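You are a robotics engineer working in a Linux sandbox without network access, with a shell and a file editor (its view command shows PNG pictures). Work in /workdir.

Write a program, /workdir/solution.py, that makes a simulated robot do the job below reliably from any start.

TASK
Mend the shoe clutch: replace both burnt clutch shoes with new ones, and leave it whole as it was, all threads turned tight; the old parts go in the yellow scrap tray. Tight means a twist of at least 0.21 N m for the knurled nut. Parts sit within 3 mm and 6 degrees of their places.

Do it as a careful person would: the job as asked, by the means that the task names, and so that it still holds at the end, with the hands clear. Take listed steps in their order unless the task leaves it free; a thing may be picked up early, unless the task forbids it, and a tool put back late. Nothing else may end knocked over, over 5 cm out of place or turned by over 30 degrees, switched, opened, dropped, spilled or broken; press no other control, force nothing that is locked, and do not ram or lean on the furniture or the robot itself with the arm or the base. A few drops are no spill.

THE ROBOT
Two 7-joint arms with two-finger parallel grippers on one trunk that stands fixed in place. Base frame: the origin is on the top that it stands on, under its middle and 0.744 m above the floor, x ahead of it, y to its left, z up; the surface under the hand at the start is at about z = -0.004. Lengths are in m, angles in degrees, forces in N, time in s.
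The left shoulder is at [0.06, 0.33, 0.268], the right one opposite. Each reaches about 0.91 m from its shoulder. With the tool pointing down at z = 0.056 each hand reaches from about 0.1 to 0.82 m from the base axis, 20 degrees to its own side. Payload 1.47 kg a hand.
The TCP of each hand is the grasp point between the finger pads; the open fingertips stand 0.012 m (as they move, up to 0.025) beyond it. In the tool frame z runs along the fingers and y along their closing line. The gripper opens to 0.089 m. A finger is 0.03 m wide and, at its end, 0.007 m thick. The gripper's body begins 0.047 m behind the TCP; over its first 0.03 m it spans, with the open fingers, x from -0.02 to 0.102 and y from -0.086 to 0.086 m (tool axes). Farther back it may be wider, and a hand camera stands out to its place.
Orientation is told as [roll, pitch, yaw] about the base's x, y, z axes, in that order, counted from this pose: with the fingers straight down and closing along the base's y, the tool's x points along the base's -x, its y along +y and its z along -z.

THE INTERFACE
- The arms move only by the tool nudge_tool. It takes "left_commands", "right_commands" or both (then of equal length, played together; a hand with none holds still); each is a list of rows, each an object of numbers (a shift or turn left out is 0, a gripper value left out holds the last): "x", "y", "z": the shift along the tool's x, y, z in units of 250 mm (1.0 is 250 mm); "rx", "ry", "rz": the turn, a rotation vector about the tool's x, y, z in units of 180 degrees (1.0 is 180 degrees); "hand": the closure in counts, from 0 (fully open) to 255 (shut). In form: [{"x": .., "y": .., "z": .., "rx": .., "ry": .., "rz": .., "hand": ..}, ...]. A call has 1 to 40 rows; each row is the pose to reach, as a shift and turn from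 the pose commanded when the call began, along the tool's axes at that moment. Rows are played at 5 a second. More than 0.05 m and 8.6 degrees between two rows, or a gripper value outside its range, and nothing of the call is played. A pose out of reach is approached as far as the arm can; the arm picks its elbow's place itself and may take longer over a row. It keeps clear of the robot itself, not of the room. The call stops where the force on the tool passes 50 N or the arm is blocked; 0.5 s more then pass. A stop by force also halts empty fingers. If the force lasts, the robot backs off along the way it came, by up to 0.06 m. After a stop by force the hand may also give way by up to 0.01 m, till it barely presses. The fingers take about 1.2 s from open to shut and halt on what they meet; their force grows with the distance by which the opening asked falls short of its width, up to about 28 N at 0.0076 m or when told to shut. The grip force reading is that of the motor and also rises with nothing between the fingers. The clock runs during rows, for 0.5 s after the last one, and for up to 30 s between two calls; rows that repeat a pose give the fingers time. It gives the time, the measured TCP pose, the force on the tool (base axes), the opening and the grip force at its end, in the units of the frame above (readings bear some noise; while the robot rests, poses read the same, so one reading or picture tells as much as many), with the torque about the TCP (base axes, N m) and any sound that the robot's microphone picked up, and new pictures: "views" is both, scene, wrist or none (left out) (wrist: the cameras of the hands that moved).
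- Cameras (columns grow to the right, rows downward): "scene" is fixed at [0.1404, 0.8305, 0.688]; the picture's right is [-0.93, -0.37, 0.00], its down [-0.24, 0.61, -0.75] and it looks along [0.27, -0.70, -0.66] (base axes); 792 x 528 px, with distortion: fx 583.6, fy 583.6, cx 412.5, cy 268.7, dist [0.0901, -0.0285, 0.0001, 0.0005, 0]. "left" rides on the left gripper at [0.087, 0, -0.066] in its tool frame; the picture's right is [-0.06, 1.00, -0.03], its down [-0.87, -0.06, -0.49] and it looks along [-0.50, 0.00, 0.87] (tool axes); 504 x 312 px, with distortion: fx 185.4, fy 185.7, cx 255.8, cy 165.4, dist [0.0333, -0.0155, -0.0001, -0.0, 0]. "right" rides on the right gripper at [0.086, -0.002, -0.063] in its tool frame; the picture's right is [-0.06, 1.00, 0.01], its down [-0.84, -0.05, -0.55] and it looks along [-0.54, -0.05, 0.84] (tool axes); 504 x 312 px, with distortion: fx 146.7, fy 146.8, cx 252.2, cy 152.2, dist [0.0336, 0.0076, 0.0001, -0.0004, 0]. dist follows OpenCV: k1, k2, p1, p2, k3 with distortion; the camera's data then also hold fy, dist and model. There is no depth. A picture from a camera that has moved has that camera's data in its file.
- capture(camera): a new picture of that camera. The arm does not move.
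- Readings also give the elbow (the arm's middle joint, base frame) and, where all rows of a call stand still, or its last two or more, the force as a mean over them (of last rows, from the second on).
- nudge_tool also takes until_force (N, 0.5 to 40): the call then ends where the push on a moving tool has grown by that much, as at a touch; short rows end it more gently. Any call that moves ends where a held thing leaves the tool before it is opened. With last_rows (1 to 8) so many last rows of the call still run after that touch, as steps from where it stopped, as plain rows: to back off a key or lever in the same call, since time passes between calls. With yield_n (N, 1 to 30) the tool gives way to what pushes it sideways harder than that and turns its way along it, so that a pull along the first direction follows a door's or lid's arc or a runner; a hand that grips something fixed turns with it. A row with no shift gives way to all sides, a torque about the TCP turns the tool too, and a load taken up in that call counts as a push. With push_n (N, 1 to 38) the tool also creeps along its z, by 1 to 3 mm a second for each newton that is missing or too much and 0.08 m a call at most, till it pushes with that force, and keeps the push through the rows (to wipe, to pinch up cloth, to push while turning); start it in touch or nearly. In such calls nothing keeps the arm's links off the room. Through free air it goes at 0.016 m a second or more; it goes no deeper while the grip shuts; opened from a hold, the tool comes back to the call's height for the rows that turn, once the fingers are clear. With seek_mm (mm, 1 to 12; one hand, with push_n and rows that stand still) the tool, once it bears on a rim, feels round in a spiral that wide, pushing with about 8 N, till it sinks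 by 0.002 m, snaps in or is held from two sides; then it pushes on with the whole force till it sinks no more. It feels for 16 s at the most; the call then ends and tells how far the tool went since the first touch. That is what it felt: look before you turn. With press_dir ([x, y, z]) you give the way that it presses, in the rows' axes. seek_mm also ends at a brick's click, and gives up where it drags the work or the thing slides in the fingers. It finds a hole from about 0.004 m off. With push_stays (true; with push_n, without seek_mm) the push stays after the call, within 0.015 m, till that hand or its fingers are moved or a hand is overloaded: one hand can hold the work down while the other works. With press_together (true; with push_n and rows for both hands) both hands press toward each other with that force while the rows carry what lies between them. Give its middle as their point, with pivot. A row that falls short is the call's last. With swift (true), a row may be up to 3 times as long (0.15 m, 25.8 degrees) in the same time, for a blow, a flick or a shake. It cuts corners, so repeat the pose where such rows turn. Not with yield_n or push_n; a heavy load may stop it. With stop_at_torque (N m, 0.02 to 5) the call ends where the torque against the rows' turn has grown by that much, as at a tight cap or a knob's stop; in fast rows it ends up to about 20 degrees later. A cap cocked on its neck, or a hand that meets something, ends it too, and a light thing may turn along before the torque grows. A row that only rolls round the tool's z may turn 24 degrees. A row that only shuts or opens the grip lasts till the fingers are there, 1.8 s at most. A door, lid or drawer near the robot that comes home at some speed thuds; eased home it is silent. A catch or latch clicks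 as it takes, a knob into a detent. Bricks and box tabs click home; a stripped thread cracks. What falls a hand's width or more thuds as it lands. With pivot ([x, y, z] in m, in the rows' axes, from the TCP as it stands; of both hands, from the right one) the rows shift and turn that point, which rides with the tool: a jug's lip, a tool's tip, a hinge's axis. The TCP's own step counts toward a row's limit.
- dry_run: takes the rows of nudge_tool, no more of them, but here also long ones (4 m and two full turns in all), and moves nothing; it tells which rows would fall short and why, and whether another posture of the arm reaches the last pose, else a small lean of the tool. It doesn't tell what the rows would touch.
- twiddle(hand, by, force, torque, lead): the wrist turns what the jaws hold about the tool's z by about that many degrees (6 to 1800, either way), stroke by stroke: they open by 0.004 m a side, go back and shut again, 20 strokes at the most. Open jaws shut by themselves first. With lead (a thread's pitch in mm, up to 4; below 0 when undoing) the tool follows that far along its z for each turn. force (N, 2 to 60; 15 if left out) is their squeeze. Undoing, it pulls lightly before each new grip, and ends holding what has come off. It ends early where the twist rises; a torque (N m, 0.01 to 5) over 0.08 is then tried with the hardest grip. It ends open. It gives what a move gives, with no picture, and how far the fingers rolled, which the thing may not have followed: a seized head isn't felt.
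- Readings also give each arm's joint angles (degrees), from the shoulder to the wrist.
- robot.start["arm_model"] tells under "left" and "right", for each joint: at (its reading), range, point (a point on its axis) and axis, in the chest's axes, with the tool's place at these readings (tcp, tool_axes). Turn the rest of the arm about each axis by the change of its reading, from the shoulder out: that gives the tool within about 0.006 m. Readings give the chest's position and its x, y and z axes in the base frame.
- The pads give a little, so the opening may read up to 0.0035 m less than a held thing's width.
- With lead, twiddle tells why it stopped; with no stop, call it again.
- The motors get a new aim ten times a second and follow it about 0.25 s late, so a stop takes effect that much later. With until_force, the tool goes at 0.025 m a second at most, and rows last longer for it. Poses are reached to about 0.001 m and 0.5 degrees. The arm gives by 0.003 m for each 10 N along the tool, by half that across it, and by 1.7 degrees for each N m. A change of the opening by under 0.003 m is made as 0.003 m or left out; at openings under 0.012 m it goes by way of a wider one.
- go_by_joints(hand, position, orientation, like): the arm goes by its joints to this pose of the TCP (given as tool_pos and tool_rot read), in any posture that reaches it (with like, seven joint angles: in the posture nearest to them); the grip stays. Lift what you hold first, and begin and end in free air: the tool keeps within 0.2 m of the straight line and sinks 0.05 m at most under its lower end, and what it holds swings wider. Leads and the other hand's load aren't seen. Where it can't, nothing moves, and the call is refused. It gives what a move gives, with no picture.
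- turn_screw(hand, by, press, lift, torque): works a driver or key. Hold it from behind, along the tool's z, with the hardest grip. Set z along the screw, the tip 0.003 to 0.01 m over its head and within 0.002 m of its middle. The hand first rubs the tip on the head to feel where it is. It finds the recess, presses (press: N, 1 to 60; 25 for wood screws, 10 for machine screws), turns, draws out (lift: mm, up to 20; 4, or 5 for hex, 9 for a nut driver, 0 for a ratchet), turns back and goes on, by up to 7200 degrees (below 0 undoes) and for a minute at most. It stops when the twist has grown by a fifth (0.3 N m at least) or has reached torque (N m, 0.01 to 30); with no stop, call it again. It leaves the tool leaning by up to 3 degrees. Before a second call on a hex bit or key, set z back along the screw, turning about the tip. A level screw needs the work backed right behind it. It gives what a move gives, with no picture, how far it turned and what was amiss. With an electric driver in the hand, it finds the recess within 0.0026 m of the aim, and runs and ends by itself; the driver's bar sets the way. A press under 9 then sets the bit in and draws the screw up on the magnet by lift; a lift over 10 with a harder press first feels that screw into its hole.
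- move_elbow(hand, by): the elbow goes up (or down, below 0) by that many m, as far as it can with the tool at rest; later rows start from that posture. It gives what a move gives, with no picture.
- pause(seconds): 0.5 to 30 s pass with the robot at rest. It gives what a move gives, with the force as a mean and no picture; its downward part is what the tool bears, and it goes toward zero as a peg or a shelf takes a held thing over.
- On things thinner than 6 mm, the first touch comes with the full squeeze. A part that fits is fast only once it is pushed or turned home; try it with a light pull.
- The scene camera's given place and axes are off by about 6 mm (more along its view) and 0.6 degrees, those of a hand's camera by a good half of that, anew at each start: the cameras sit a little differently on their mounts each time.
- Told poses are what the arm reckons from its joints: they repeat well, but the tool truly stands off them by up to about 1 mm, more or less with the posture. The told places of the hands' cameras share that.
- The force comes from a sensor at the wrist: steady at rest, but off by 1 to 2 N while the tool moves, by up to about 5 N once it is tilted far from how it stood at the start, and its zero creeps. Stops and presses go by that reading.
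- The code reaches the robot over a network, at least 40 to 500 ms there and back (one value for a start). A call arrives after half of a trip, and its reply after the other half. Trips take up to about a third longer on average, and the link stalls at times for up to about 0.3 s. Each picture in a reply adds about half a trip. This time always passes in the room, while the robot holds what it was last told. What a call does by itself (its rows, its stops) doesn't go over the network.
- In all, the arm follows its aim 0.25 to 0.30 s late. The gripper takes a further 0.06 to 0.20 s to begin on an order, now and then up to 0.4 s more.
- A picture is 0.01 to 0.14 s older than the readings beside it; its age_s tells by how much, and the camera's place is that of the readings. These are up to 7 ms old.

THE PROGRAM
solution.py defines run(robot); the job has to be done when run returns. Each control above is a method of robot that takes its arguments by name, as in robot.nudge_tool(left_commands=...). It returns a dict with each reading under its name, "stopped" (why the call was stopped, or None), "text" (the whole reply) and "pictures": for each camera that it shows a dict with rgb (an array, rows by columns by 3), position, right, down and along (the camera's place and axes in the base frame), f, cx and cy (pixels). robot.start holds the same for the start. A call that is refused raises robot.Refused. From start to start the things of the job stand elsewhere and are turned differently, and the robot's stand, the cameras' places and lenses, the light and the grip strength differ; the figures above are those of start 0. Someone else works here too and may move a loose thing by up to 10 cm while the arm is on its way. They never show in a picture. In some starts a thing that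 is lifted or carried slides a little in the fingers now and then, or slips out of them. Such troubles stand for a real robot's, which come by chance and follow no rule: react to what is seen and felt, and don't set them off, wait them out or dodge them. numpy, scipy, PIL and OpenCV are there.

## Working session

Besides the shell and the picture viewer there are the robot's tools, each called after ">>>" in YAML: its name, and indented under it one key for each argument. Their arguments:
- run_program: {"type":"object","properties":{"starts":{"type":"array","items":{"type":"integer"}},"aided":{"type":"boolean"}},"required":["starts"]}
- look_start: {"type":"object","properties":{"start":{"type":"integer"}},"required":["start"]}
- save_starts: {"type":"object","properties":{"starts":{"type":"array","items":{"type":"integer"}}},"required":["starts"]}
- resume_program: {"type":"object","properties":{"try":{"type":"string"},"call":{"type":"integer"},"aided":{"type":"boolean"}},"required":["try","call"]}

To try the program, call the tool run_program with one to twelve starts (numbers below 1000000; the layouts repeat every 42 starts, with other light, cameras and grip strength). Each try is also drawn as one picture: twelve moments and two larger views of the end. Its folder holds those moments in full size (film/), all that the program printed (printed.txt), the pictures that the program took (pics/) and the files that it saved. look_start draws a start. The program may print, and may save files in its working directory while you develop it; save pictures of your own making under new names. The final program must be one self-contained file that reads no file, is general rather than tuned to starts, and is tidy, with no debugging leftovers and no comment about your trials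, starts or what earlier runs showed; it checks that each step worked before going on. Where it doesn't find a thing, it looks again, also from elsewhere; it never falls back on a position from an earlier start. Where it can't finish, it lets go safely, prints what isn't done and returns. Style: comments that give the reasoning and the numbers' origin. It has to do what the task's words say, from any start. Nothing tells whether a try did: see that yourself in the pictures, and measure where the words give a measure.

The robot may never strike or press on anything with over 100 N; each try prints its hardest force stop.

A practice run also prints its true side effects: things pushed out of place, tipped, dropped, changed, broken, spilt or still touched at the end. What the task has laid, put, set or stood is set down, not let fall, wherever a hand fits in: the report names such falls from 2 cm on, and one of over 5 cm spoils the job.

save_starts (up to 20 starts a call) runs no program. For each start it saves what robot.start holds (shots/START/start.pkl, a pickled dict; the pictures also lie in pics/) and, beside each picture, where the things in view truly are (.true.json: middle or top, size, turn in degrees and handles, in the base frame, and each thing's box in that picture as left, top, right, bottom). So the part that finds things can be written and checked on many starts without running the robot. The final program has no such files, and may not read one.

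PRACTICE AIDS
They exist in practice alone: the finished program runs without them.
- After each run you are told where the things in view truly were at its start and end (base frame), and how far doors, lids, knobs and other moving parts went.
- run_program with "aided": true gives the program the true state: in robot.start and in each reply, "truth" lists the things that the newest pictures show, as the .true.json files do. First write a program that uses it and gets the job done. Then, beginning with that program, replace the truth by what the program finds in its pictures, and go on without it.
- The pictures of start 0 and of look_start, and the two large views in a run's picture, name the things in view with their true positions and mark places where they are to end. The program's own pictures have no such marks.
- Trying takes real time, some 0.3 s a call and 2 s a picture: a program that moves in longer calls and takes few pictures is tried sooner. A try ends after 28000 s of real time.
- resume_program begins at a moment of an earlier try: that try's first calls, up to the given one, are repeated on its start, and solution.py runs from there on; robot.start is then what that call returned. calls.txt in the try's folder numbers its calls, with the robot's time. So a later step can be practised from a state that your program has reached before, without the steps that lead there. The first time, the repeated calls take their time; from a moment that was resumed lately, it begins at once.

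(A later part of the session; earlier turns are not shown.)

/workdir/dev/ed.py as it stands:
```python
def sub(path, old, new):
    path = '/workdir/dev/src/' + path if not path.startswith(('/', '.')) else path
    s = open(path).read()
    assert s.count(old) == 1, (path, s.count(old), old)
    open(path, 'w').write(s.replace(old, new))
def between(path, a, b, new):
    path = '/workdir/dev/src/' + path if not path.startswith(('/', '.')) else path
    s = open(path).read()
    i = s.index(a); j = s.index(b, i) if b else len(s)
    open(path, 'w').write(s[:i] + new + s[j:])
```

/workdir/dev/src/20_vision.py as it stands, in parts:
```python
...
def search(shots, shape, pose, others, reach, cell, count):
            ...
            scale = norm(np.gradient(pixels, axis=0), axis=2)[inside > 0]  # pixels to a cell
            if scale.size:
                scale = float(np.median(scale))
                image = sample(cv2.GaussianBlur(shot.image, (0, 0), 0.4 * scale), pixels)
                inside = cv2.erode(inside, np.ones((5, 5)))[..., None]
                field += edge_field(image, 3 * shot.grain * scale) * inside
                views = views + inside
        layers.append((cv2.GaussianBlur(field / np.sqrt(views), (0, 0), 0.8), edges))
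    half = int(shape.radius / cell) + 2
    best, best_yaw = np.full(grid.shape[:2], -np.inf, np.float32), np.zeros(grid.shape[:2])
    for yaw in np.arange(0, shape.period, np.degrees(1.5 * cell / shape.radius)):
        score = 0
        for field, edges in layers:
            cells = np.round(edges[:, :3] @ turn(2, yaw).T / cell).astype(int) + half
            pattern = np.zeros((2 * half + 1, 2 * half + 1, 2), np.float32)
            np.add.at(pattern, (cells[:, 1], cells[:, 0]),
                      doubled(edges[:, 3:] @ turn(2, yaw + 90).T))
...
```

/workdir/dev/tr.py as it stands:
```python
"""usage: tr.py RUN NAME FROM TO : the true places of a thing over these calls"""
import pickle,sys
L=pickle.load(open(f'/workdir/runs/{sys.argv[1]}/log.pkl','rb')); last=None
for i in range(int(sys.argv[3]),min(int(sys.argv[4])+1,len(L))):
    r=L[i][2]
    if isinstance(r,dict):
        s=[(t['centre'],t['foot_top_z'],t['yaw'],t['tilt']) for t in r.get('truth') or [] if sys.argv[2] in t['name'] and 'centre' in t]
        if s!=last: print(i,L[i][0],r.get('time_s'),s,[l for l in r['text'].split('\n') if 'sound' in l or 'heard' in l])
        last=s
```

```bash
cd /workdir && python3 - <<'E'
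import sys; sys.path.insert(0,'dev')
from ed import *
sub('20_vision.py','half = int(shape.radius / cell) + 2','half = int(norm(upper[:, :2], axis=1).max() / cell) + 2')
E
grep -h "FOUND\|DROPPED" runs/026_*/notes.txt -H | sed 's/runs.026_start//; s/.notes.txt//; s/  */ /g' | cut -c1-150 | grep FOUND; for s in 1 7 28; do python3 dev/tr.py 026_start$s leaflet 0 400 | grep -v '\[\] \[\]' | awk '!s[$4 $5]++' | cut -c1-90; grep DROPPED runs/026_start$s/notes.txt | tr '\n' ' '; done; cat runs/026_start34/notes.txt | grep -A12 Traceback | grep File | cut -c1-80
```

```text
1:[117] t=280.5 FOUND 0 drum True 1 z 34 tilt 36 cpu 6 | true-est [ 0.61 -0.46 -12.13] yaw -0.5 tilt 36
1:[141] t=333.0 FOUND 1 drum True 1 z 40 tilt 21 cpu 6 | true-est [-0.37 -0.88 -8.06] yaw 0.1 tilt 21
1:[192] t=437.8 FOUND 2 side plate True 1 z 61 tilt 1 cpu 5 | true-est [ 0.92 -0.12 0.09] yaw 0.2 tilt 0
1:[213] t=489.1 FOUND 3 side plate True 1 z 61 tilt 1 cpu 5 | true-est [-0.57 -1.28 0.16] yaw -0.2 tilt 0
18:[123] t=302.2 FOUND 0 drum True 1 z 40 tilt 30 cpu 6 | true-est [ 0.46 -0.05 -10.21] yaw 3.5 tilt 29
18:[152] t=362.2 FOUND 1 drum True 1 z 36 tilt 0 cpu 7 | true-est [0.02 0.09 0.94] yaw -0.1 tilt 0
18:[196] t=457.7 FOUND 2 side plate True 1 z 1 tilt 1 cpu 5 | true-est [-0.73 -1.07 -0.15] yaw 0.4 tilt 0
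18:[218] t=503.4 FOUND 3 side plate True 1 z 28 tilt 36 cpu 5 | true-est [-0.48 0.1 -8.3 ] yaw -2.8 tilt 37
20:[106] t=250.7 FOUND 0 nut True 1 z -0 tilt 0 cpu 2 | true-est [ 0. -0.39 0.37] yaw 0.0 tilt 0
20:[125] t=287.2 FOUND 1 nut True 1 z 0 tilt 0 cpu 2 | true-est [ 0.41 -0.26 0.34] yaw 0.0 tilt 0
20:[157] t=353.9 FOUND 2 drum True 1 z 36 tilt 0 cpu 6 | true-est [ 0.13 -0.66 0.6 ] yaw 0.3 tilt 0
28:[127] t=297.3 FOUND 0 drum True 1 z 42 tilt 32 cpu 6 | true-est [ -0.43 -0.38 -11.8 ] yaw 4.1 tilt 32
28:[152] t=351.2 FOUND 1 drum True 1 z 50 tilt 41 cpu 6 | true-est [-0.56 -0.4 -3.2 ] yaw -8.8 tilt 41
28:[203] t=459.6 FOUND 2 side plate True 1 z 24 tilt 29 cpu 5 | true-est [ -0.34 0.48 -12.5 ] yaw 13.7 tilt 29
28:[226] t=512.9 FOUND 3 side plate True 1 z 28 tilt 36 cpu 5 | true-est [ 0.29 -0.81 -9.93] yaw -5.9 tilt 36
34:[119] t=268.4 FOUND 0 drum True 1 z 32 tilt 34 cpu 6 | true-est [ 0.4 0.38 -5.07] yaw -1.6 tilt 35
34:[144] t=318.9 FOUND 1 drum True 1 z 36 tilt 1 cpu 6 | true-est [ 0.18 -0.03 -0.14] yaw 0.3 tilt 0
36:[129] t=309.6 FOUND 0 drum True 1 z 33 tilt 35 cpu 6 | true-est [ 0.29 -0.14 -13.02] yaw -9.4 tilt 35
36:[153] t=357.8 FOUND 1 drum True 1 z -31 tilt 14 cpu 6 | true-est [-5.52 -9. 36.6 ] yaw 4.1 tilt 173
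5:[122] t=281.0 FOUND 0 nut True 1 z -0 tilt 0 cpu 2 | true-est [56. -1.41 0.43] yaw -0.0 tilt 0
5:[128] t=289.6 FOUND 1 drum True 1 z -13 tilt 16 cpu 8 | true-est [-3.83 -3.78 8.99] yaw -2.2 tilt 162
5:[151] t=340.8 FOUND 2 drum True 1 z -15 tilt 18 cpu 6 | true-est [-5.43 -3.34 12.69] yaw -2.0 tilt 162
5:[173] t=389.0 FOUND 3 drum True 1 z -15 tilt 18 cpu 6 | true-est [-5.68 -3.14 12.88] yaw -1.8 tilt 163
5:[196] t=441.3 FOUND 4 drum True 1 z -16 tilt 17 cpu 6 | true-est [-5.19 -3.27 12.96] yaw -2.0 tilt 162
5:[218] t=492.4 FOUND 5 drum True 1 z -17 tilt 16 cpu 6 | true-est [-6.09 -1.74 13.32] yaw -1.4 tilt 164
5:[239] t=542.4 FOUND 6 drum True 1 z -20 tilt 5 cpu 6 | true-est [-1.59 0.38 25.02] yaw -2.3 tilt 180
5:[253] t=573.3 FOUND 7 tray True 1 z 0 tilt 0 cpu 5 | true-est [-1.53 1.14 0.29] yaw -0.5 tilt 0
5:[273] t=616.5 FOUND 8 drum True 1 z -21 tilt 3 cpu 6 | true-est [-1.46 0.58 21.6 ] yaw 0.7 tilt 180
5:[293] t=661.7 FOUND 9 drum True 1 z -21 tilt 2 cpu 6 | true-est [-1.65 0.53 21.39] yaw 0.3 tilt 180
5:[313] t=704.2 FOUND 10 drum True 1 z -20 tilt 3 cpu 6 | true-est [-2.21 1.06 23.78] yaw 0.5 tilt 180
5:[332] t=746.4 FOUND 11 drum True 1 z -21 tilt 4 cpu 6 | true-est [-1.99 0.12 24.54] yaw 0.0 tilt 180
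5:[352] t=790.7 FOUND 12 drum True 1 z -20 tilt 5 cpu 6 | true-est [-1.45 -0.56 24.99] yaw 0.1 tilt 180
0 start 0.0 [([0.466, -0.033, 0.129], [-0.004, 0.261], -150.0, 0)] []
243 nudge_tool 563.6 [([0.469, -0.038, 0.129], [-0.004, 0.261], -150.0, 0)] []
[104] t=252.6 DROPPED drum 68.29 [127] t=303.3 DROPPED drum 84.37 [179] t=411.2 DROPPED side plate 5.32 [200] t=456.2 DROPPED side plate 3.87 [243] t=563.6 DROPPED burnt shoe 81.15 0 start 0.0 [([0.496, 0.076, 0.124], [-0.009, 0.256], -94.0, 0)] []
150 nudge_tool 342.4 [([0.501, 0.076, 0.124], [-0.009, 0.256], -93.0, 0)] []
[150] t=342.4 DROPPED burnt shoe 29.83 0 start 0.0 [([0.338, 0.0, 0.127], [-0.006, 0.26], -146.0, 0)] []
187 nudge_tool 427.6 [([0.341, -0.007, 0.127], [-0.006, 0.26], -147.0, 0)] []
213 nudge_tool 487.4 [([0.342, -0.008, 0.127], [-0.006, 0.26], -148.0, 0)] []
[109] t=251.3 DROPPED drum 44.22 [139] t=323.6 DROPPED drum 6.35 [187] t=427.6 DROPPED side plate 127.31 [213] t=487.4 DROPPED side plate 71.79   File "solution.py", line 2014, in run
  File "solution.py", line 1930, in run
  File "solution.py", line 1914, in <lambda>
  File "solution.py", line 1842, in park
```

```bash
cd /workdir && wc -l dev/src/*.py && ls runs | tail -30
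```

```text
  127 dev/src/00_head.py
  245 dev/src/10_shapes.py
  272 dev/src/20_vision.py
  333 dev/src/30_arm.py
  376 dev/src/40_bench.py
  345 dev/src/50_handling.py
  229 dev/src/60_job.py
 1927 total
024_start0
024_start2
024_start3
024_start5
024_start6
024_start7
025_start10
025_start11
025_start12
025_start13
025_start14
025_start15
025_start16
025_start17
025_start18
025_start19
025_start4
025_start9
026_start1
026_start14
026_start18
026_start20
026_start21
026_start28
026_start29
026_start3
026_start34
026_start36
026_start5
026_start7
```

```bash
cd /workdir && cat dev/src/00_head.py dev/src/10_shapes.py
```

```text
"""Mend the shoe clutch: swap its two burnt shoes for new ones and build it up again.

The clutch is a stack on an upright shaft, in the order of the leaflet: three shoes on
pins, a side plate, a drum and a knurled nut. The robot takes the stack apart, lays the
burnt shoes in the scrap tray, fits the new ones and puts everything back. Each move is
done by the arm that has more room for it.

Every thing is found by matching a model of its edges to the pictures. Every way of an
arm is checked against these models before it is taken, and the last stretch toward any
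contact is felt. A part is looked for afresh before each grip, and measured in the fingers
before it is fitted, since things may be moved and may slide.

Lengths are in mm, angles in degrees, forces in N; poses are 4 x 4 matrices.
"""
import functools
import itertools
from collections import namedtuple

import cv2
import numpy as np
from numpy.linalg import inv, norm
from scipy.sparse.csgraph import dijkstra
from scipy.spatial.distance import cdist
from scipy.spatial.transform import Rotation


class Trouble(Exception):
    """A step that did not work, even after looking and trying again."""


class Slip(Trouble):
    """The jaws have lost what they held."""


# ----------------------------------------------------------------------------- geometry

DOWN = np.diag([-1.0, 1.0, -1.0, 1.0])  # the tool's axes at roll = pitch = yaw = 0


def wrap(angle, period=360):
    return (angle + period / 2) % period - period / 2


def turn(axis, angle):
    """Rotation matrices about axis 0, 1 or 2, for one angle or an array of them."""
    angle = np.radians(angle)
    i, j = (axis + 1) % 3, (axis + 2) % 3
    matrix = np.zeros(np.shape(angle) + (3, 3))
    matrix[..., axis, axis] = 1
    matrix[..., i, i] = matrix[..., j, j] = np.cos(angle)
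    matrix[..., j, i] = np.sin(angle)
    matrix[..., i, j] = -np.sin(angle)
    return matrix


def frame(x=0.0, y=0.0, z=0.0, yaw=0.0, pitch=0.0, roll=0.0):
    pose = np.eye(4)
    pose[:3, :3] = turn(2, yaw) @ turn(1, pitch) @ turn(0, roll)
    pose[:3, 3] = x, y, z
    return pose


def change(six):
    """The pose given by a shift and a rotation vector."""
    pose = frame(*six[:3])
    pose[:3, :3] = cv2.Rodrigues(np.radians(np.asarray(six[3:], float)))[0]
    return pose


def nudged(pose, six):
    """A pose shifted, and turned about its own origin, along the base's axes; or many such."""
    six = np.asarray(six, float)
    poses = np.tile(pose, six.shape[:-1] + (1, 1))
    poses[..., :3, :3] = Rotation.from_rotvec(six[..., 3:], degrees=True).as_matrix() @ pose[:3, :3]
    poses[..., :3, 3] += six[..., :3]
    return poses


def difference(a, b):
    """Shift and rotation vector that lead from pose a to pose b, in a's axes."""
    step = inv(a) @ b
    return np.r_[step[:3, 3], Rotation.from_matrix(step[:3, :3]).as_rotvec(degrees=True)]


def apply(pose, points):
    """Carry points (n x 3) along with a pose, or with each of a stack of poses."""
    return points @ np.swapaxes(pose[..., :3, :3], -1, -2) + pose[..., None, :3, 3]


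def raised(pose, height):
    return frame(z=height) @ pose


def heading(pose):
    return np.degrees(np.arctan2(pose[1, 0], pose[0, 0]))


def tilt(pose):
    return np.degrees(np.arccos(np.clip(pose[2, 2], -1, 1)))


def levelled(pose):
    return frame(*pose[:3, 3], heading(pose))


def apart(a, b):
    """Level distance between two poses."""
    return norm(a[:2, 3] - b[:2, 3])


def alike(a, b, distance, angle):
    six = difference(a, b)
    return norm(six[:3]) < distance and norm(six[3:]) < angle


def polar(radius, angle, z=0.0):
    return np.array([radius * np.cos(np.radians(angle)), radius * np.sin(np.radians(angle)), z])


def both_ways(limit, step):
    return np.arange(-limit, limit + step / 2, step)


def unit(vectors):
    return vectors / np.maximum(norm(vectors, axis=-1, keepdims=True), 1e-9)


# ------------------------------------------------------------------------------- shapes

class Solid:
    """A prism between two heights, over a rectangle (half sides) grown by a radius.

    It may be bored out, cut down to a sector (half angle) and set at a pose of its own.
    """

    def __init__(self, low, high, radius=0, half=(0, 0), bore=0, sector=0, at=np.eye(4)):
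        self.low, self.high, self.radius, self.half = low, high, radius, half
        self.bore, self.sector, self.at, self.inward = bore, sector, at, inv(at)

    def _distance(self, points):
        x, y, z = points[..., 0], np.abs(points[..., 1]), points[..., 2]
        dx, dy = np.abs(x) - self.half[0], y - self.half[1]
        core = np.hypot(np.maximum(dx, 0), np.maximum(dy, 0)) + np.minimum(np.maximum(dx, dy), 0)
        side = core - self.radius
        if self.bore:
            side = np.maximum(side, self.bore - core)
        if self.sector:
            cos, sin, _ = polar(1, self.sector)
            side = np.maximum(side, y * cos - x * sin)
        up = np.maximum(self.low - z, z - self.high)
        inside = np.minimum(np.maximum(side, up), 0)
        return np.hypot(np.maximum(side, 0), np.maximum(up, 0)) + inside

    def distance(self, points):
        """Distance of points from the surface, below 0 inside."""
        return self._distance(apply(self.inward, points))

    def hides(self, points, eye):
        """Which points lie behind this solid: their rays are sampled inside its bounding box."""
        points = apply(self.inward, points)
        rays = apply(self.inward, eye[None]) - points
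        wide, deep = self.half[0] + self.radius, self.half[1] + self.radius
        box = np.array([[[-wide, -deep, self.low]], [[wide, deep, self.high]]])
        cuts = (box - points) / np.where(rays == 0, 1e-9, rays)
        enter, leave = cuts.min(0).max(1).clip(0, 1), cuts.max(0).min(1).clip(0, 1)
        hit = leave > enter + 1e-4
        if hit.any():
            steps = np.linspace(enter[hit], leave[hit], 14)[1:-1, :, None]
            hit[hit] = (self._distance(points[hit] + steps * rays[hit]) < -0.3).any(0)
        return hit

    def flanks(self, eye):
        """The two lines along which a round solid turns out of sight."""
        x, y, _ = apply(self.inward, eye[None])[0]
        toward = np.degrees(np.arctan2(y, x))
        aside = np.degrees(np.arccos(self.radius / max(np.hypot(x, y), self.radius)))
        ends = [[polar(self.radius, angle, z) for z in (self.low, self.high)]
                for angle in (toward - aside, toward + aside)]
        return np.vstack([line(*apply(self.at, np.array(pair))) for pair in ends])


def line(a, b, step=2.0):
    """A straight edge as rows of a point and a direction, short of its blurred corners."""
    a, b = np.asarray(a, float), np.asarray(b, float)
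    along = unit(b - a)
    points = np.linspace(a + 1.5 * along, b - 1.5 * along, max(2, int(norm(b - a) / step)))
    return np.hstack([points, np.tile(along, (len(points), 1))])


def arc(radius, z, start=0, end=360, centre=(0, 0, 0), step=2.0):
    """A level round edge as rows of a point and a direction."""
    count = max(2, int(np.radians(abs(end - start)) * radius / step))
    angles = start + (end - start) * (np.arange(count) + 0.5) / count
    return np.array([np.r_[polar(radius, a, z) + centre, polar(1, a + 90)] for a in angles])


def outline(corners, step=2.0):
    return np.vstack([line(corners[i - 1], corners[i], step) for i in range(len(corners))])


def rectangle(x, y, z):
    return np.array([[x, y, z], [-x, y, z], [-x, -y, z], [x, -y, z]], float)


def rounded_rectangle(x, y, radius, z):
    centres, edges = rectangle(x, y, 0), []
    for i, centre in enumerate(centres):
        out = polar(radius, 90 * i, z)
        edges += [arc(radius, z, 90 * i, 90 * i + 90, centre, 4),
                  line(centres[i - 1] + out, centre + out, 4)]
    return np.vstack(edges)


class Shape:
    """What a thing fills (solids and round rods) and the edges that a picture shows of it.

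    It looks the same again when it is turned by its period.
    """

    def __init__(self, solids=(), rods=(), edges=(), period=360):
        self.solids, self.rods, self.period = [*solids, *rods], rods, period
        self.edges = np.vstack([np.empty((0, 6)), *edges])
        self.radius = norm(self.edges[:, :2], axis=1).max(initial=0)

    def distance(self, pose, points):
        local = apply(inv(pose), points)
        return np.min([solid.distance(local) for solid in self.solids], axis=0)

    def hides(self, pose, points, eye):
        local = apply(inv(pose), np.vstack([points, eye]))
        return np.any([solid.hides(local[:-1], local[-1]) for solid in self.solids], axis=0)


class Balls:
    """A rough shape: rows of (x, y, z, radius) in the base frame, whatever the pose."""

    def __init__(self, balls):
        self.centres, self.radii = balls[:, :3], balls[:, 3]

    def distance(self, pose, points):
        gaps = cdist(points.reshape(-1, 3), self.centres) - self.radii
        return gaps.min(1, initial=np.inf).reshape(points.shape[:-1])

    def hides(self, pose, points, eye):
        along = unit(points - eye) @ (self.centres - eye).T
        aside = ((self.centres - eye) ** 2).sum(1) - along ** 2
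        before = (along > 0) & (along < norm(points - eye, axis=1)[:, None])
        return (before & (aside < self.radii ** 2)).any(1)


# The sizes below are those of the parts, as measured with the jaws and the hand camera.
# Each shape has its origin under its middle, at the height of its foot.
PIN_CIRCLE = 38.5                  # radius on which all six pins stand
PIVOT_PIN, STOP_PIN = -40, 30      # angles of a shoe's tall and short pin from its middle
SHOE_MIDDLE = 35                   # from the shaft to the middle of a seated shoe
SLOTS = (0, 120, 240)              # angles of the three shoes on the hub
HUB_TOP, PIVOT_TOP, SHAFT_TOP = 34, 60.5, 96
PLATE_SEAT, DRUM_SEAT, NUT_SEAT = 54, 35.7, 83.3
PITCH, THREAD = 1.25, 7.7          # rise of the nut in one turn, and till it comes off
TRAY_FLOOR, TRAY_RIM = 4, 28


def shoe_shape(lining, holes):
    """A ring sector with holes at these angles, and a lining that reaches out to that radius."""
    inner, outer, end, lined, top = 26, 49, 52, 35, 20
    axis, edges = np.array([-SHOE_MIDDLE, 0, 0]), []

    def point(radius, angle, z):
        return polar(radius, angle, z) + axis

    for z in (0, top):
        edges += [arc(4.3, z, centre=point(PIN_CIRCLE, angle, 0), step=1.7) for angle in holes]
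        edges += [arc(inner, z, 3 - end, end - 3, axis), arc(lining, z, -30, 30, axis)]
        for side in (1, -1):
            edges += [line(point(inner, side * end, z), point(outer, side * end, z)),
                      arc(outer, z, side * (lined + 3), side * (end - 2), axis)]
    edges += [line(point(radius, angle, 0), point(radius, angle, top))
              for radius in (inner, outer) for angle in (end, -end)]
    if lining > outer + 3:  # only a thick lining stands apart from the shoe's own rim
        edges.append(arc(outer, top, -lined, lined, axis))
    return Shape([Solid(0, top, outer, bore=inner, sector=end, at=frame(*axis)),
                  Solid(0, top, lining, bore=outer - 3, sector=lined, at=frame(*axis))],
                 edges=edges)


def hub_shape():
    """The disc with the shaft, and a tall and a short pin for each shoe."""
    rods = [Solid(HUB_TOP, 70, 7.5), Solid(70, SHAFT_TOP, 6.25)]
    edges = [arc(51.8, HUB_TOP, step=4), arc(5.8, SHAFT_TOP)]
    for slot, (angle, top) in itertools.product(SLOTS, ((PIVOT_PIN, PIVOT_TOP), (STOP_PIN, 48))):
        centre = polar(PIN_CIRCLE, slot + angle)
        rods.append(Solid(HUB_TOP, top, 3.7, at=frame(*centre)))
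        edges.append(arc(2.5, top, centre=centre))
    return Shape([Solid(HUB_TOP - 6, HUB_TOP, 52), Solid(11, HUB_TOP, 25)], rods, edges, 120)


def base_shape():
    """The square green plate with its four hexagon bolts."""
    bolts = [outline([corner + polar(5.75, 30 + 60 * i) for i in range(6)])
             for corner in rectangle(55, 55, 15.7)]
    heads = [Solid(0, 15.7, 5, at=frame(*corner)) for corner in rectangle(55, 55, 0)]
    return Shape([Solid(0, 11.2, half=(65, 65))] + heads,
                 edges=[outline(rectangle(64.9, 64.9, z), 4) for z in (0, 11.2)] + bolts, period=180)


def leaflet_shape():
    """A board that leans back from the front edge of its flat foot."""
    board = frame(y=-96.5, roll=-30)
    face = apply(board, np.array([[210, 0, 2], [-210, 0, 2], [-210, 0, 306], [210, 0, 306]]))
    return Shape([Solid(0, 306, half=(210, 2), at=board @ frame(y=2)), Solid(0, 3, half=(210, 96))],
                 edges=[outline(face, 8), outline(rectangle(210, 96, 3), 8)])


# A burnt shoe's holes are left out, so that it is the same with either face up.
NEW_SHOE, BURNT_SHOE = SHOES = shoe_shape(54, (PIVOT_PIN, STOP_PIN)), shoe_shape(51, ())
HUB, BASE, LEAFLET = hub_shape(), base_shape(), leaflet_shape()
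PLATE = Shape([Solid(0, 3, 47.5)], [Solid(3, 12.5, 17)],
              [arc(47.5, 2.9, step=3), arc(16.9, 12.3, step=3), arc(8.5, 12.3)]
              + [arc(4.5, 2.9, centre=polar(PIN_CIRCLE, slot + PIVOT_PIN), step=1.2)
                 for slot in SLOTS], period=120)
DRUM = Shape([], [Solid(0, 33.9, 57.9), Solid(33.9, 47.6, 16)],
             [arc(57.7, 33.9, step=4), arc(57.9, 0.5, step=6), arc(15.8, 47.6, step=3)]
             + [arc(11.05, 33.9, centre=polar(39, 60 * i), step=3) for i in range(6)], period=60)
NUT = Shape([], [Solid(0, 12.8, 14.6)], [arc(14.1, 13), arc(14.5, 0.7), arc(6.2, 13, step=1.5)], 1)
TRAY = Shape([Solid(0, TRAY_FLOOR, 12, (63, 48)), Solid(0, TRAY_RIM, 12, (63, 48), bore=7)],
             edges=[rounded_rectangle(63, 48, 12, z) for z in (1, TRAY_RIM)], period=180)
SMALL = (BASE, HUB, NEW_SHOE, BURNT_SHOE, PLATE, DRUM, NUT, TRAY)

# The ways in which a part may come to lie when it has fallen.
FLAT, UPSIDE_DOWN = frame(), frame(z=20, roll=180)
ON_ENDS, ON_BACK = frame(10, 0, 19, pitch=-90), frame(-10, 0, 18, pitch=90)
LIES = {NEW_SHOE: (FLAT, ON_ENDS, ON_BACK, UPSIDE_DOWN), BURNT_SHOE: (FLAT, ON_ENDS, ON_BACK)}

OPEN = 88.9  # the jaws' full opening


def fingertips(gap):
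    """How far the tips stand beyond the TCP: 12 mm when open, and they swing on 55 mm links."""
    return 12 + np.sqrt(55 ** 2 - (gap / 2 - 9) ** 2) - np.sqrt(55 ** 2 - (OPEN / 2 - 9) ** 2)


@functools.lru_cache(maxsize=None)
def hand_shape(gap):
    """The hand in its tool frame; its edges are those of the pads that face the camera."""
    tip, wide = fingertips(gap) - 1.5, 14.8  # the tips are rounded, so they look a little short
    solids, edges = [Solid(-200, -90, 25, (15, 30)), Solid(-90, -47, half=(20, 45))], []
    for side in (1, -1):
        face, back = side * gap / 2, side * (gap / 2 + 7.5)
        for low, high, half in ((42, 0, (wide, 3.75)), (50, 10, (12, 8)), (100, 42, (20, 22))):
            solids.append(Solid(tip - low, tip - high, half=half, at=frame(y=face + side * half[1])))
        edges += [line((x, y, tip - length), (x, y, tip))
                  for x, y, length in ((wide, face, 28), (-wide, face, 28), (wide, back, 16))]
        edges += [line((wide - 3, face, tip), (3 - wide, face, tip)),
                  line((wide, face + side, tip), (wide, back - side, tip), 1)]
    return Shape(solids, edges=edges)


class Thing:
    """A shape at the pose where it was last seen or left; seated if it is part of the clutch."""

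    def __init__(self, name, shape, pose=np.eye(4), seated=False):
        self.name, self.shape, self.pose, self.seated = name, shape, pose, seated

    def seen_at(self, pose):
        """Take a new pose: of the turns that look alike, the one nearest to the last known."""
        turned = heading(inv(self.pose) @ pose)
        self.pose = pose @ frame(yaw=wrap(turned, self.shape.period) - turned)

    def distance(self, points):
        return self.shape.distance(self.pose, points)
```

```bash
cd /workdir && cat dev/src/20_vision.py
```

```text
# ------------------------------------------------------------------------------- vision

def told_camera(picture):
    """The camera's pose as its picture tells it: x to the right, y down, z along the view."""
    pose = frame(*np.asarray(picture["position"]) * 1000)
    axes = np.array([picture["right"], picture["down"], picture["along"]]).T
    pose[:3, :3] = Rotation.from_matrix(axes).as_matrix()
    return pose


def sample(image, pixels, how=cv2.INTER_LINEAR):
    """The image's values at a two-dimensional array of pixel places; 0 outside."""
    return cv2.remap(image, pixels.astype(np.float32), None, how)


def edge_field(image, floor):
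    """Each pixel's edge as (cos, sin) of twice its normal's angle, 0 where the image is flat.

    Twice the angle makes light-to-dark and dark-to-light alike, and all steps well over the
    floor count alike, so a match depends on neither the light nor the background.
    """
    dx, dy = cv2.Scharr(image, -1, 1, 0) / 32, cv2.Scharr(image, -1, 0, 1) / 32
    xx, yy, xy = (dx * dx).sum(2), (dy * dy).sum(2), (dx * dy).sum(2)
    return np.dstack([xx - yy, 2 * xy]) / (xx + yy + np.float32(floor ** 2))[..., None]


def doubled(normals):
    x, y = normals[..., 0], normals[..., 1]
    return np.stack([x * x - y * y, 2 * x * y], -1)


class Shot:
    """A picture with its camera, and the parts of the robot that stood in its view."""

    def __init__(self, picture, robot_parts, arm=None):
        self.data, self.told, self.robot_parts = picture, told_camera(picture), robot_parts
        self.arm, self.hand = arm, arm and arm.hand()
        self.image = cv2.GaussianBlur(np.asarray(picture["rgb"], np.float32), (0, 0), 0.6)
        # Most of a picture is flat, so its lower slopes tell its grain.
        slopes = norm(cv2.Scharr(self.image, -1, 1, 0) / 32, axis=2)
        self.grain = max(0.8, float(np.percentile(slopes[self.image.max(2) < 250], 40)))

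    @property
    def camera(self):
        return self.told @ self.arm.camera_error if self.arm else self.told

    def field(self):
        return edge_field(self.image, 2.5 * self.grain)

    def project(self, points):
        """Pixel places of points; those far out of view land far outside the picture."""
        x, y, z = np.moveaxis(apply(inv(self.camera), points), -1, 0)
        z = np.maximum(z, np.hypot(x, y) / 2.4 + 1e-6)  # the lens model holds no farther out
        x, y = x / z, y / z
        k1, k2, p1, p2, k3 = self.data.get("dist", np.zeros(5))
        r = x * x + y * y
        limit = np.minimum(r, 1.6 * (self.image.shape[1] / 2 / self.data["f"]) ** 2)
        gain = 1 + limit * (k1 + limit * (k2 + limit * k3))
        u = x * gain + 2 * p1 * x * y + p2 * (r + 2 * x * x)
        v = y * gain + 2 * p2 * x * y + p1 * (r + 2 * y * y)
        fx, fy = self.data["f"], self.data.get("fy", self.data["f"])
        return np.stack([fx * u + self.data["cx"], fy * v + self.data["cy"]], -1)

    def sees(self, points, things, but=None):
        """Which points are in the picture and hidden by neither the things nor the robot."""
        pixels = self.project(points)
        seen = ((pixels > 3) & (pixels < np.array(self.image.shape[1::-1]) - 4)).all(1)
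        for thing in [*things, *(part for part in self.robot_parts if part.shape is not but)]:
            if seen.any():
                seen[seen] = ~thing.shape.hides(thing.pose, points[seen], self.camera[:3, 3])
        return seen

    def edges(self, shape, pose, others):
        """The edges of a shape that show, and their share of those that face the camera."""
        eye = (inv(pose) @ self.camera)[:3, 3]
        edges = np.vstack([shape.edges] + [rod.flanks(eye) for rod in shape.rods])
        end_on = np.abs((unit(eye - edges[:, :3]) * edges[:, 3:]).sum(1)) > 0.93
        edges = edges[~end_on & ~shape.hides(np.eye(4), edges[:, :3], eye)]
        seen = self.sees(apply(pose, edges[:, :3]), others, but=shape)
        return edges[seen], seen.sum() / max(len(seen), 1)

    def trace(self, edges, pose):
        """Pixel places and normals of edges, at one pose or at a stack of poses."""
        pixels = self.project(apply(pose, edges[:, :3]))
        along = unit(self.project(apply(pose, edges[:, :3] + 0.1 * edges[:, 3:])) - pixels)
        return pixels, np.stack([along[..., 1], -along[..., 0]], -1)

    def agreement(self, edges, poses, blur=0.0):
        """How well edges lie on the picture's at each pose: near 0 by chance, at most 1."""
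        if len(edges) < 8:
            return np.zeros(len(poses))
        field = cv2.GaussianBlur(self.field, (0, 0), blur) if blur else self.field
        pixels, normals = self.trace(edges, np.asarray(poses))
        return (sample(field, pixels) * doubled(normals)).sum(2).mean(1)

    def match(self, edges, pose, width):
        """For each edge point the picture's edge nearby: its place, its normal and a weight."""
        pixels, normals = self.trace(edges, pose)
        offsets = np.arange(-width - 1, width + 1.01, 0.25)
        across = pixels[:, None] + offsets[:, None] * normals[:, None]
        along = (normals[:, ::-1] * [-1, 1])[:, None]
        profile = sum(sample(self.image, across + a * along, cv2.INTER_CUBIC)
                      for a in (-0.8, 0, 0.8)) / 3
        slope, offsets = norm(profile[:, 4:] - profile[:, :-4], axis=2), offsets[3:-3]
        before, here, after = slope[:, :-2], slope[:, 1:-1], slope[:, 2:]
        peaks = np.where((here >= before) & (here > after), here, 0)
        best = (np.sqrt(peaks) * np.exp(-0.5 * (offsets / width) ** 2)).argmax(1)
        at = np.arange(len(best)), best
        bend = np.minimum(before[at] - 2 * here[at] + after[at], -1e-6)
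        offset = offsets[best] + np.clip(0.125 * (before[at] - after[at]) / bend, -0.2, 0.2)
        weight = np.sqrt(np.clip((peaks[at] / self.grain - 1.8) / 8, 0, 1))
        return pixels + offset[:, None] * normals, normals, weight

    def colour(self, points, things=()):
        """The middle colour of those points that show, as logarithms, or None."""
        points = points[self.sees(points, things)]
        if len(points) < 3:
            return None
        return np.log(np.median(sample(self.image, self.project(points)[None])[0], axis=0) + 4)


# A shape as one picture shows it: place gives its pose from some unknowns; others may hide it.
View = namedtuple("View", "shot shape place others")


def scan(views, *values):
    """Of all combinations of values for the unknowns, the one that suits the pictures best."""
    trials = np.array(list(itertools.product(*values)), float)
    score = np.zeros(len(trials))
    for shot, shape, place, others in views:
        edges, share = shot.edges(shape, place(np.zeros(len(values))), others)
        score += share * shot.agreement(edges, [place(trial) for trial in trials], blur=1.2)
    return trials[score.argmax()] * score.any()


def sweep(shots, shape, pose, others, shifts, lifts, yaws):
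    """The pose on a grid round a rough guess that suits the pictures best."""
    views = [View(shot, shape, lambda values: pose @ frame(*values), others) for shot in shots]
    return pose @ frame(*scan(views, shifts, shifts, lifts, yaws))


def fit(views, spread, widths=(4, 2.5, 1.5), first=0):
    """Find the unknowns that lay the shapes' edges on the pictures' edges.

    spread tells how far each unknown may lie from 0. The search for edges begins at the first
    guess and narrows through the widths (pixels), and stray edges count less and less.
    """
    spread = np.asarray(spread, float)
    unknowns = first + np.zeros(len(spread))
    for width in widths:
        matches = []
        for shot, shape, place, others in views:
            edges, _ = shot.edges(shape, place(unknowns), others)
            if len(edges):
                matches.append((shot, place, edges[:, :3],
                                *shot.match(edges, place(unknowns), width)))
        if not matches:
            break

        def misses(values):
            return np.concatenate([
                weight * ((shot.project(apply(place(values), points)) - found) * normals).sum(1)
                for shot, place, points, found, normals, weight in matches])

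        miss = misses(unknowns)
        slopes = np.stack([(misses(unknowns + 0.01 * one) - miss) / 0.01
                           for one in np.eye(len(spread))], 1)
        step = np.zeros(len(spread))
        for scale in width * np.array([1, 0.6, 0.4, 0.3, 0.25, 0.25]):
            trust = 1 / (1 + ((miss + slopes @ step) / scale) ** 2)
            step = np.linalg.solve(slopes.T @ (slopes * trust[:, None]) + np.diag(spread ** -2),
                                   -slopes.T @ (trust * miss) - unknowns / spread ** 2)
        unknowns = unknowns + step
    return unknowns


# How far a first guess may be off: shifts and turns.
LYING = (6, 6, 0.3, 0.02, 0.02, 8)
LEVEL = (6, 6, 6, 0.02, 0.02, 8)
LEANING = (6, 6, 8, 14, 14, 8)
GRIPPED = (1, 0.3, 1.5, 0.5, 3, 3)  # in the tool's axes: the pads allow little across them
BOLTED = (1.5, 1.5, 0.3, 0.02, 0.02, 0.7)
CAMERA_SPREAD = (3.5, 3.5, 4, 0.35, 0.35, 0.35)


def refine(shots, shape, pose, others, spread=LYING, widths=(4, 2.5, 1.5)):
    """The pose near a first guess at which a shape fits the pictures best."""
    place = functools.partial(nudged, pose)
    return place(fit([View(shot, shape, place, others) for shot in shots], spread, widths))


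def tumble(shots, shape, pose, others):
    """The same for a rough guess at a shape that leans any way: random trials close in on it."""
    chance = np.random.default_rng(0)
    middle, scatter = np.zeros(6), np.diag(LEANING) ** 2
    for blur in (3, 2.5, 2, 1.5, 1.2, 1):
        trials, score = chance.multivariate_normal(middle, scatter, 400), 0
        for shot in shots:
            edges, share = shot.edges(shape, nudged(pose, middle), others)
            score = score + share * shot.agreement(edges[::2], nudged(pose, trials), blur)
        best = trials[np.argsort(-score)[:25]]
        middle, scatter = best.mean(0), 1.3 * np.cov(best.T)
    return nudged(pose, middle)


def evidence(shots, shape, pose, others):
    """How surely the pictures show a shape at a pose; less so where most of it is hidden."""
    score = seen = 0
    for shot in shots:
        edges, share = shot.edges(shape, pose, others)
        score, seen = score + share ** 2 * shot.agreement(edges, [pose])[0], seen + share ** 2
    return score / max(seen, 0.45 * np.sqrt(len(shots)))


def search(shots, shape, pose, others, reach, cell, count):
    """The likeliest poses of a shape that is shifted by up to reach from a pose, and turned.

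    Each picture is redrawn as a map at the heights of the shape's upper level edges. There
    those edges have their true form wherever the shape lies, so one correlation for each yaw
    tries all places.
    """
    centre = pose[:3, 3]
    xs, ys = (middle + np.arange(-reach - shape.radius, reach + shape.radius, cell)
              for middle in centre[:2])
    grid = np.stack([*np.meshgrid(xs, ys), np.full((len(ys), len(xs)), centre[2])], -1)
    upper = np.hstack([part @ pose[:3, :3].T for part in np.hsplit(shape.edges, 2)])
    upper = upper[(upper[:, 2] > upper[:, 2].min() + 2) & (np.abs(upper[:, 5]) < 0.7)]
    layers = []
    for storey in np.unique(upper[:, 2] // 7):
        edges = upper[upper[:, 2] // 7 == storey]
        level = edges[:, 2].mean()
        field, views = np.zeros(grid.shape[:2] + (2,), np.float32), np.float32(1)
        coarse = grid[2::5, 2::5] + [0, 0, level]
        for shot in shots:
            pixels = shot.project(grid + [0, 0, level])
            shown = shot.sees(coarse.reshape(-1, 3), others).reshape(coarse.shape[:2])
            inside = cv2.resize(np.float32(shown), grid.shape[1::-1])
            inside *= sample(np.ones(shot.image.shape[:2], np.float32), pixels)
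            scale = norm(np.gradient(pixels, axis=0), axis=2)[inside > 0]  # pixels to a cell
            if scale.size:
                scale = float(np.median(scale))
                image = sample(cv2.GaussianBlur(shot.image, (0, 0), 0.4 * scale), pixels)
                inside = cv2.erode(inside, np.ones((5, 5)))[..., None]
                field += edge_field(image, 3 * shot.grain * scale) * inside
                views = views + inside
        layers.append((cv2.GaussianBlur(field / np.sqrt(views), (0, 0), 0.8), edges))
    half = int(norm(upper[:, :2], axis=1).max() / cell) + 2
    best, best_yaw = np.full(grid.shape[:2], -np.inf, np.float32), np.zeros(grid.shape[:2])
    for yaw in np.arange(0, shape.period, np.degrees(1.5 * cell / shape.radius)):
        score = 0
        for field, edges in layers:
            cells = np.round(edges[:, :3] @ turn(2, yaw).T / cell).astype(int) + half
            pattern = np.zeros((2 * half + 1, 2 * half + 1, 2), np.float32)
            np.add.at(pattern, (cells[:, 1], cells[:, 0]),
                      doubled(edges[:, 3:] @ turn(2, yaw + 90).T))
            score = score + sum(
                cv2.filter2D(field[..., i], -1, pattern[..., i], borderType=cv2.BORDER_CONSTANT)
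                for i in (0, 1))
        best_yaw[score > best] = yaw
        best = np.maximum(best, score)
    rows, columns = np.nonzero(best >= cv2.dilate(best, np.ones((7, 7))))
    order = np.argsort(-best[rows, columns])[:count]
    return [nudged(pose, [*grid[r, c] - centre, 0, 0, best_yaw[r, c]])
            for r, c in zip(rows[order], columns[order])]


def rank(shots, shape, guesses, others, **how):
    """The guesses refined, as (evidence, pose), the surest first."""
    poses = [refine(shots, shape, guess, others, **how) for guess in guesses]
    return sorted(((evidence(shots, shape, pose, others), pose) for pose in poses),
                  key=lambda pair: -pair[0])
```

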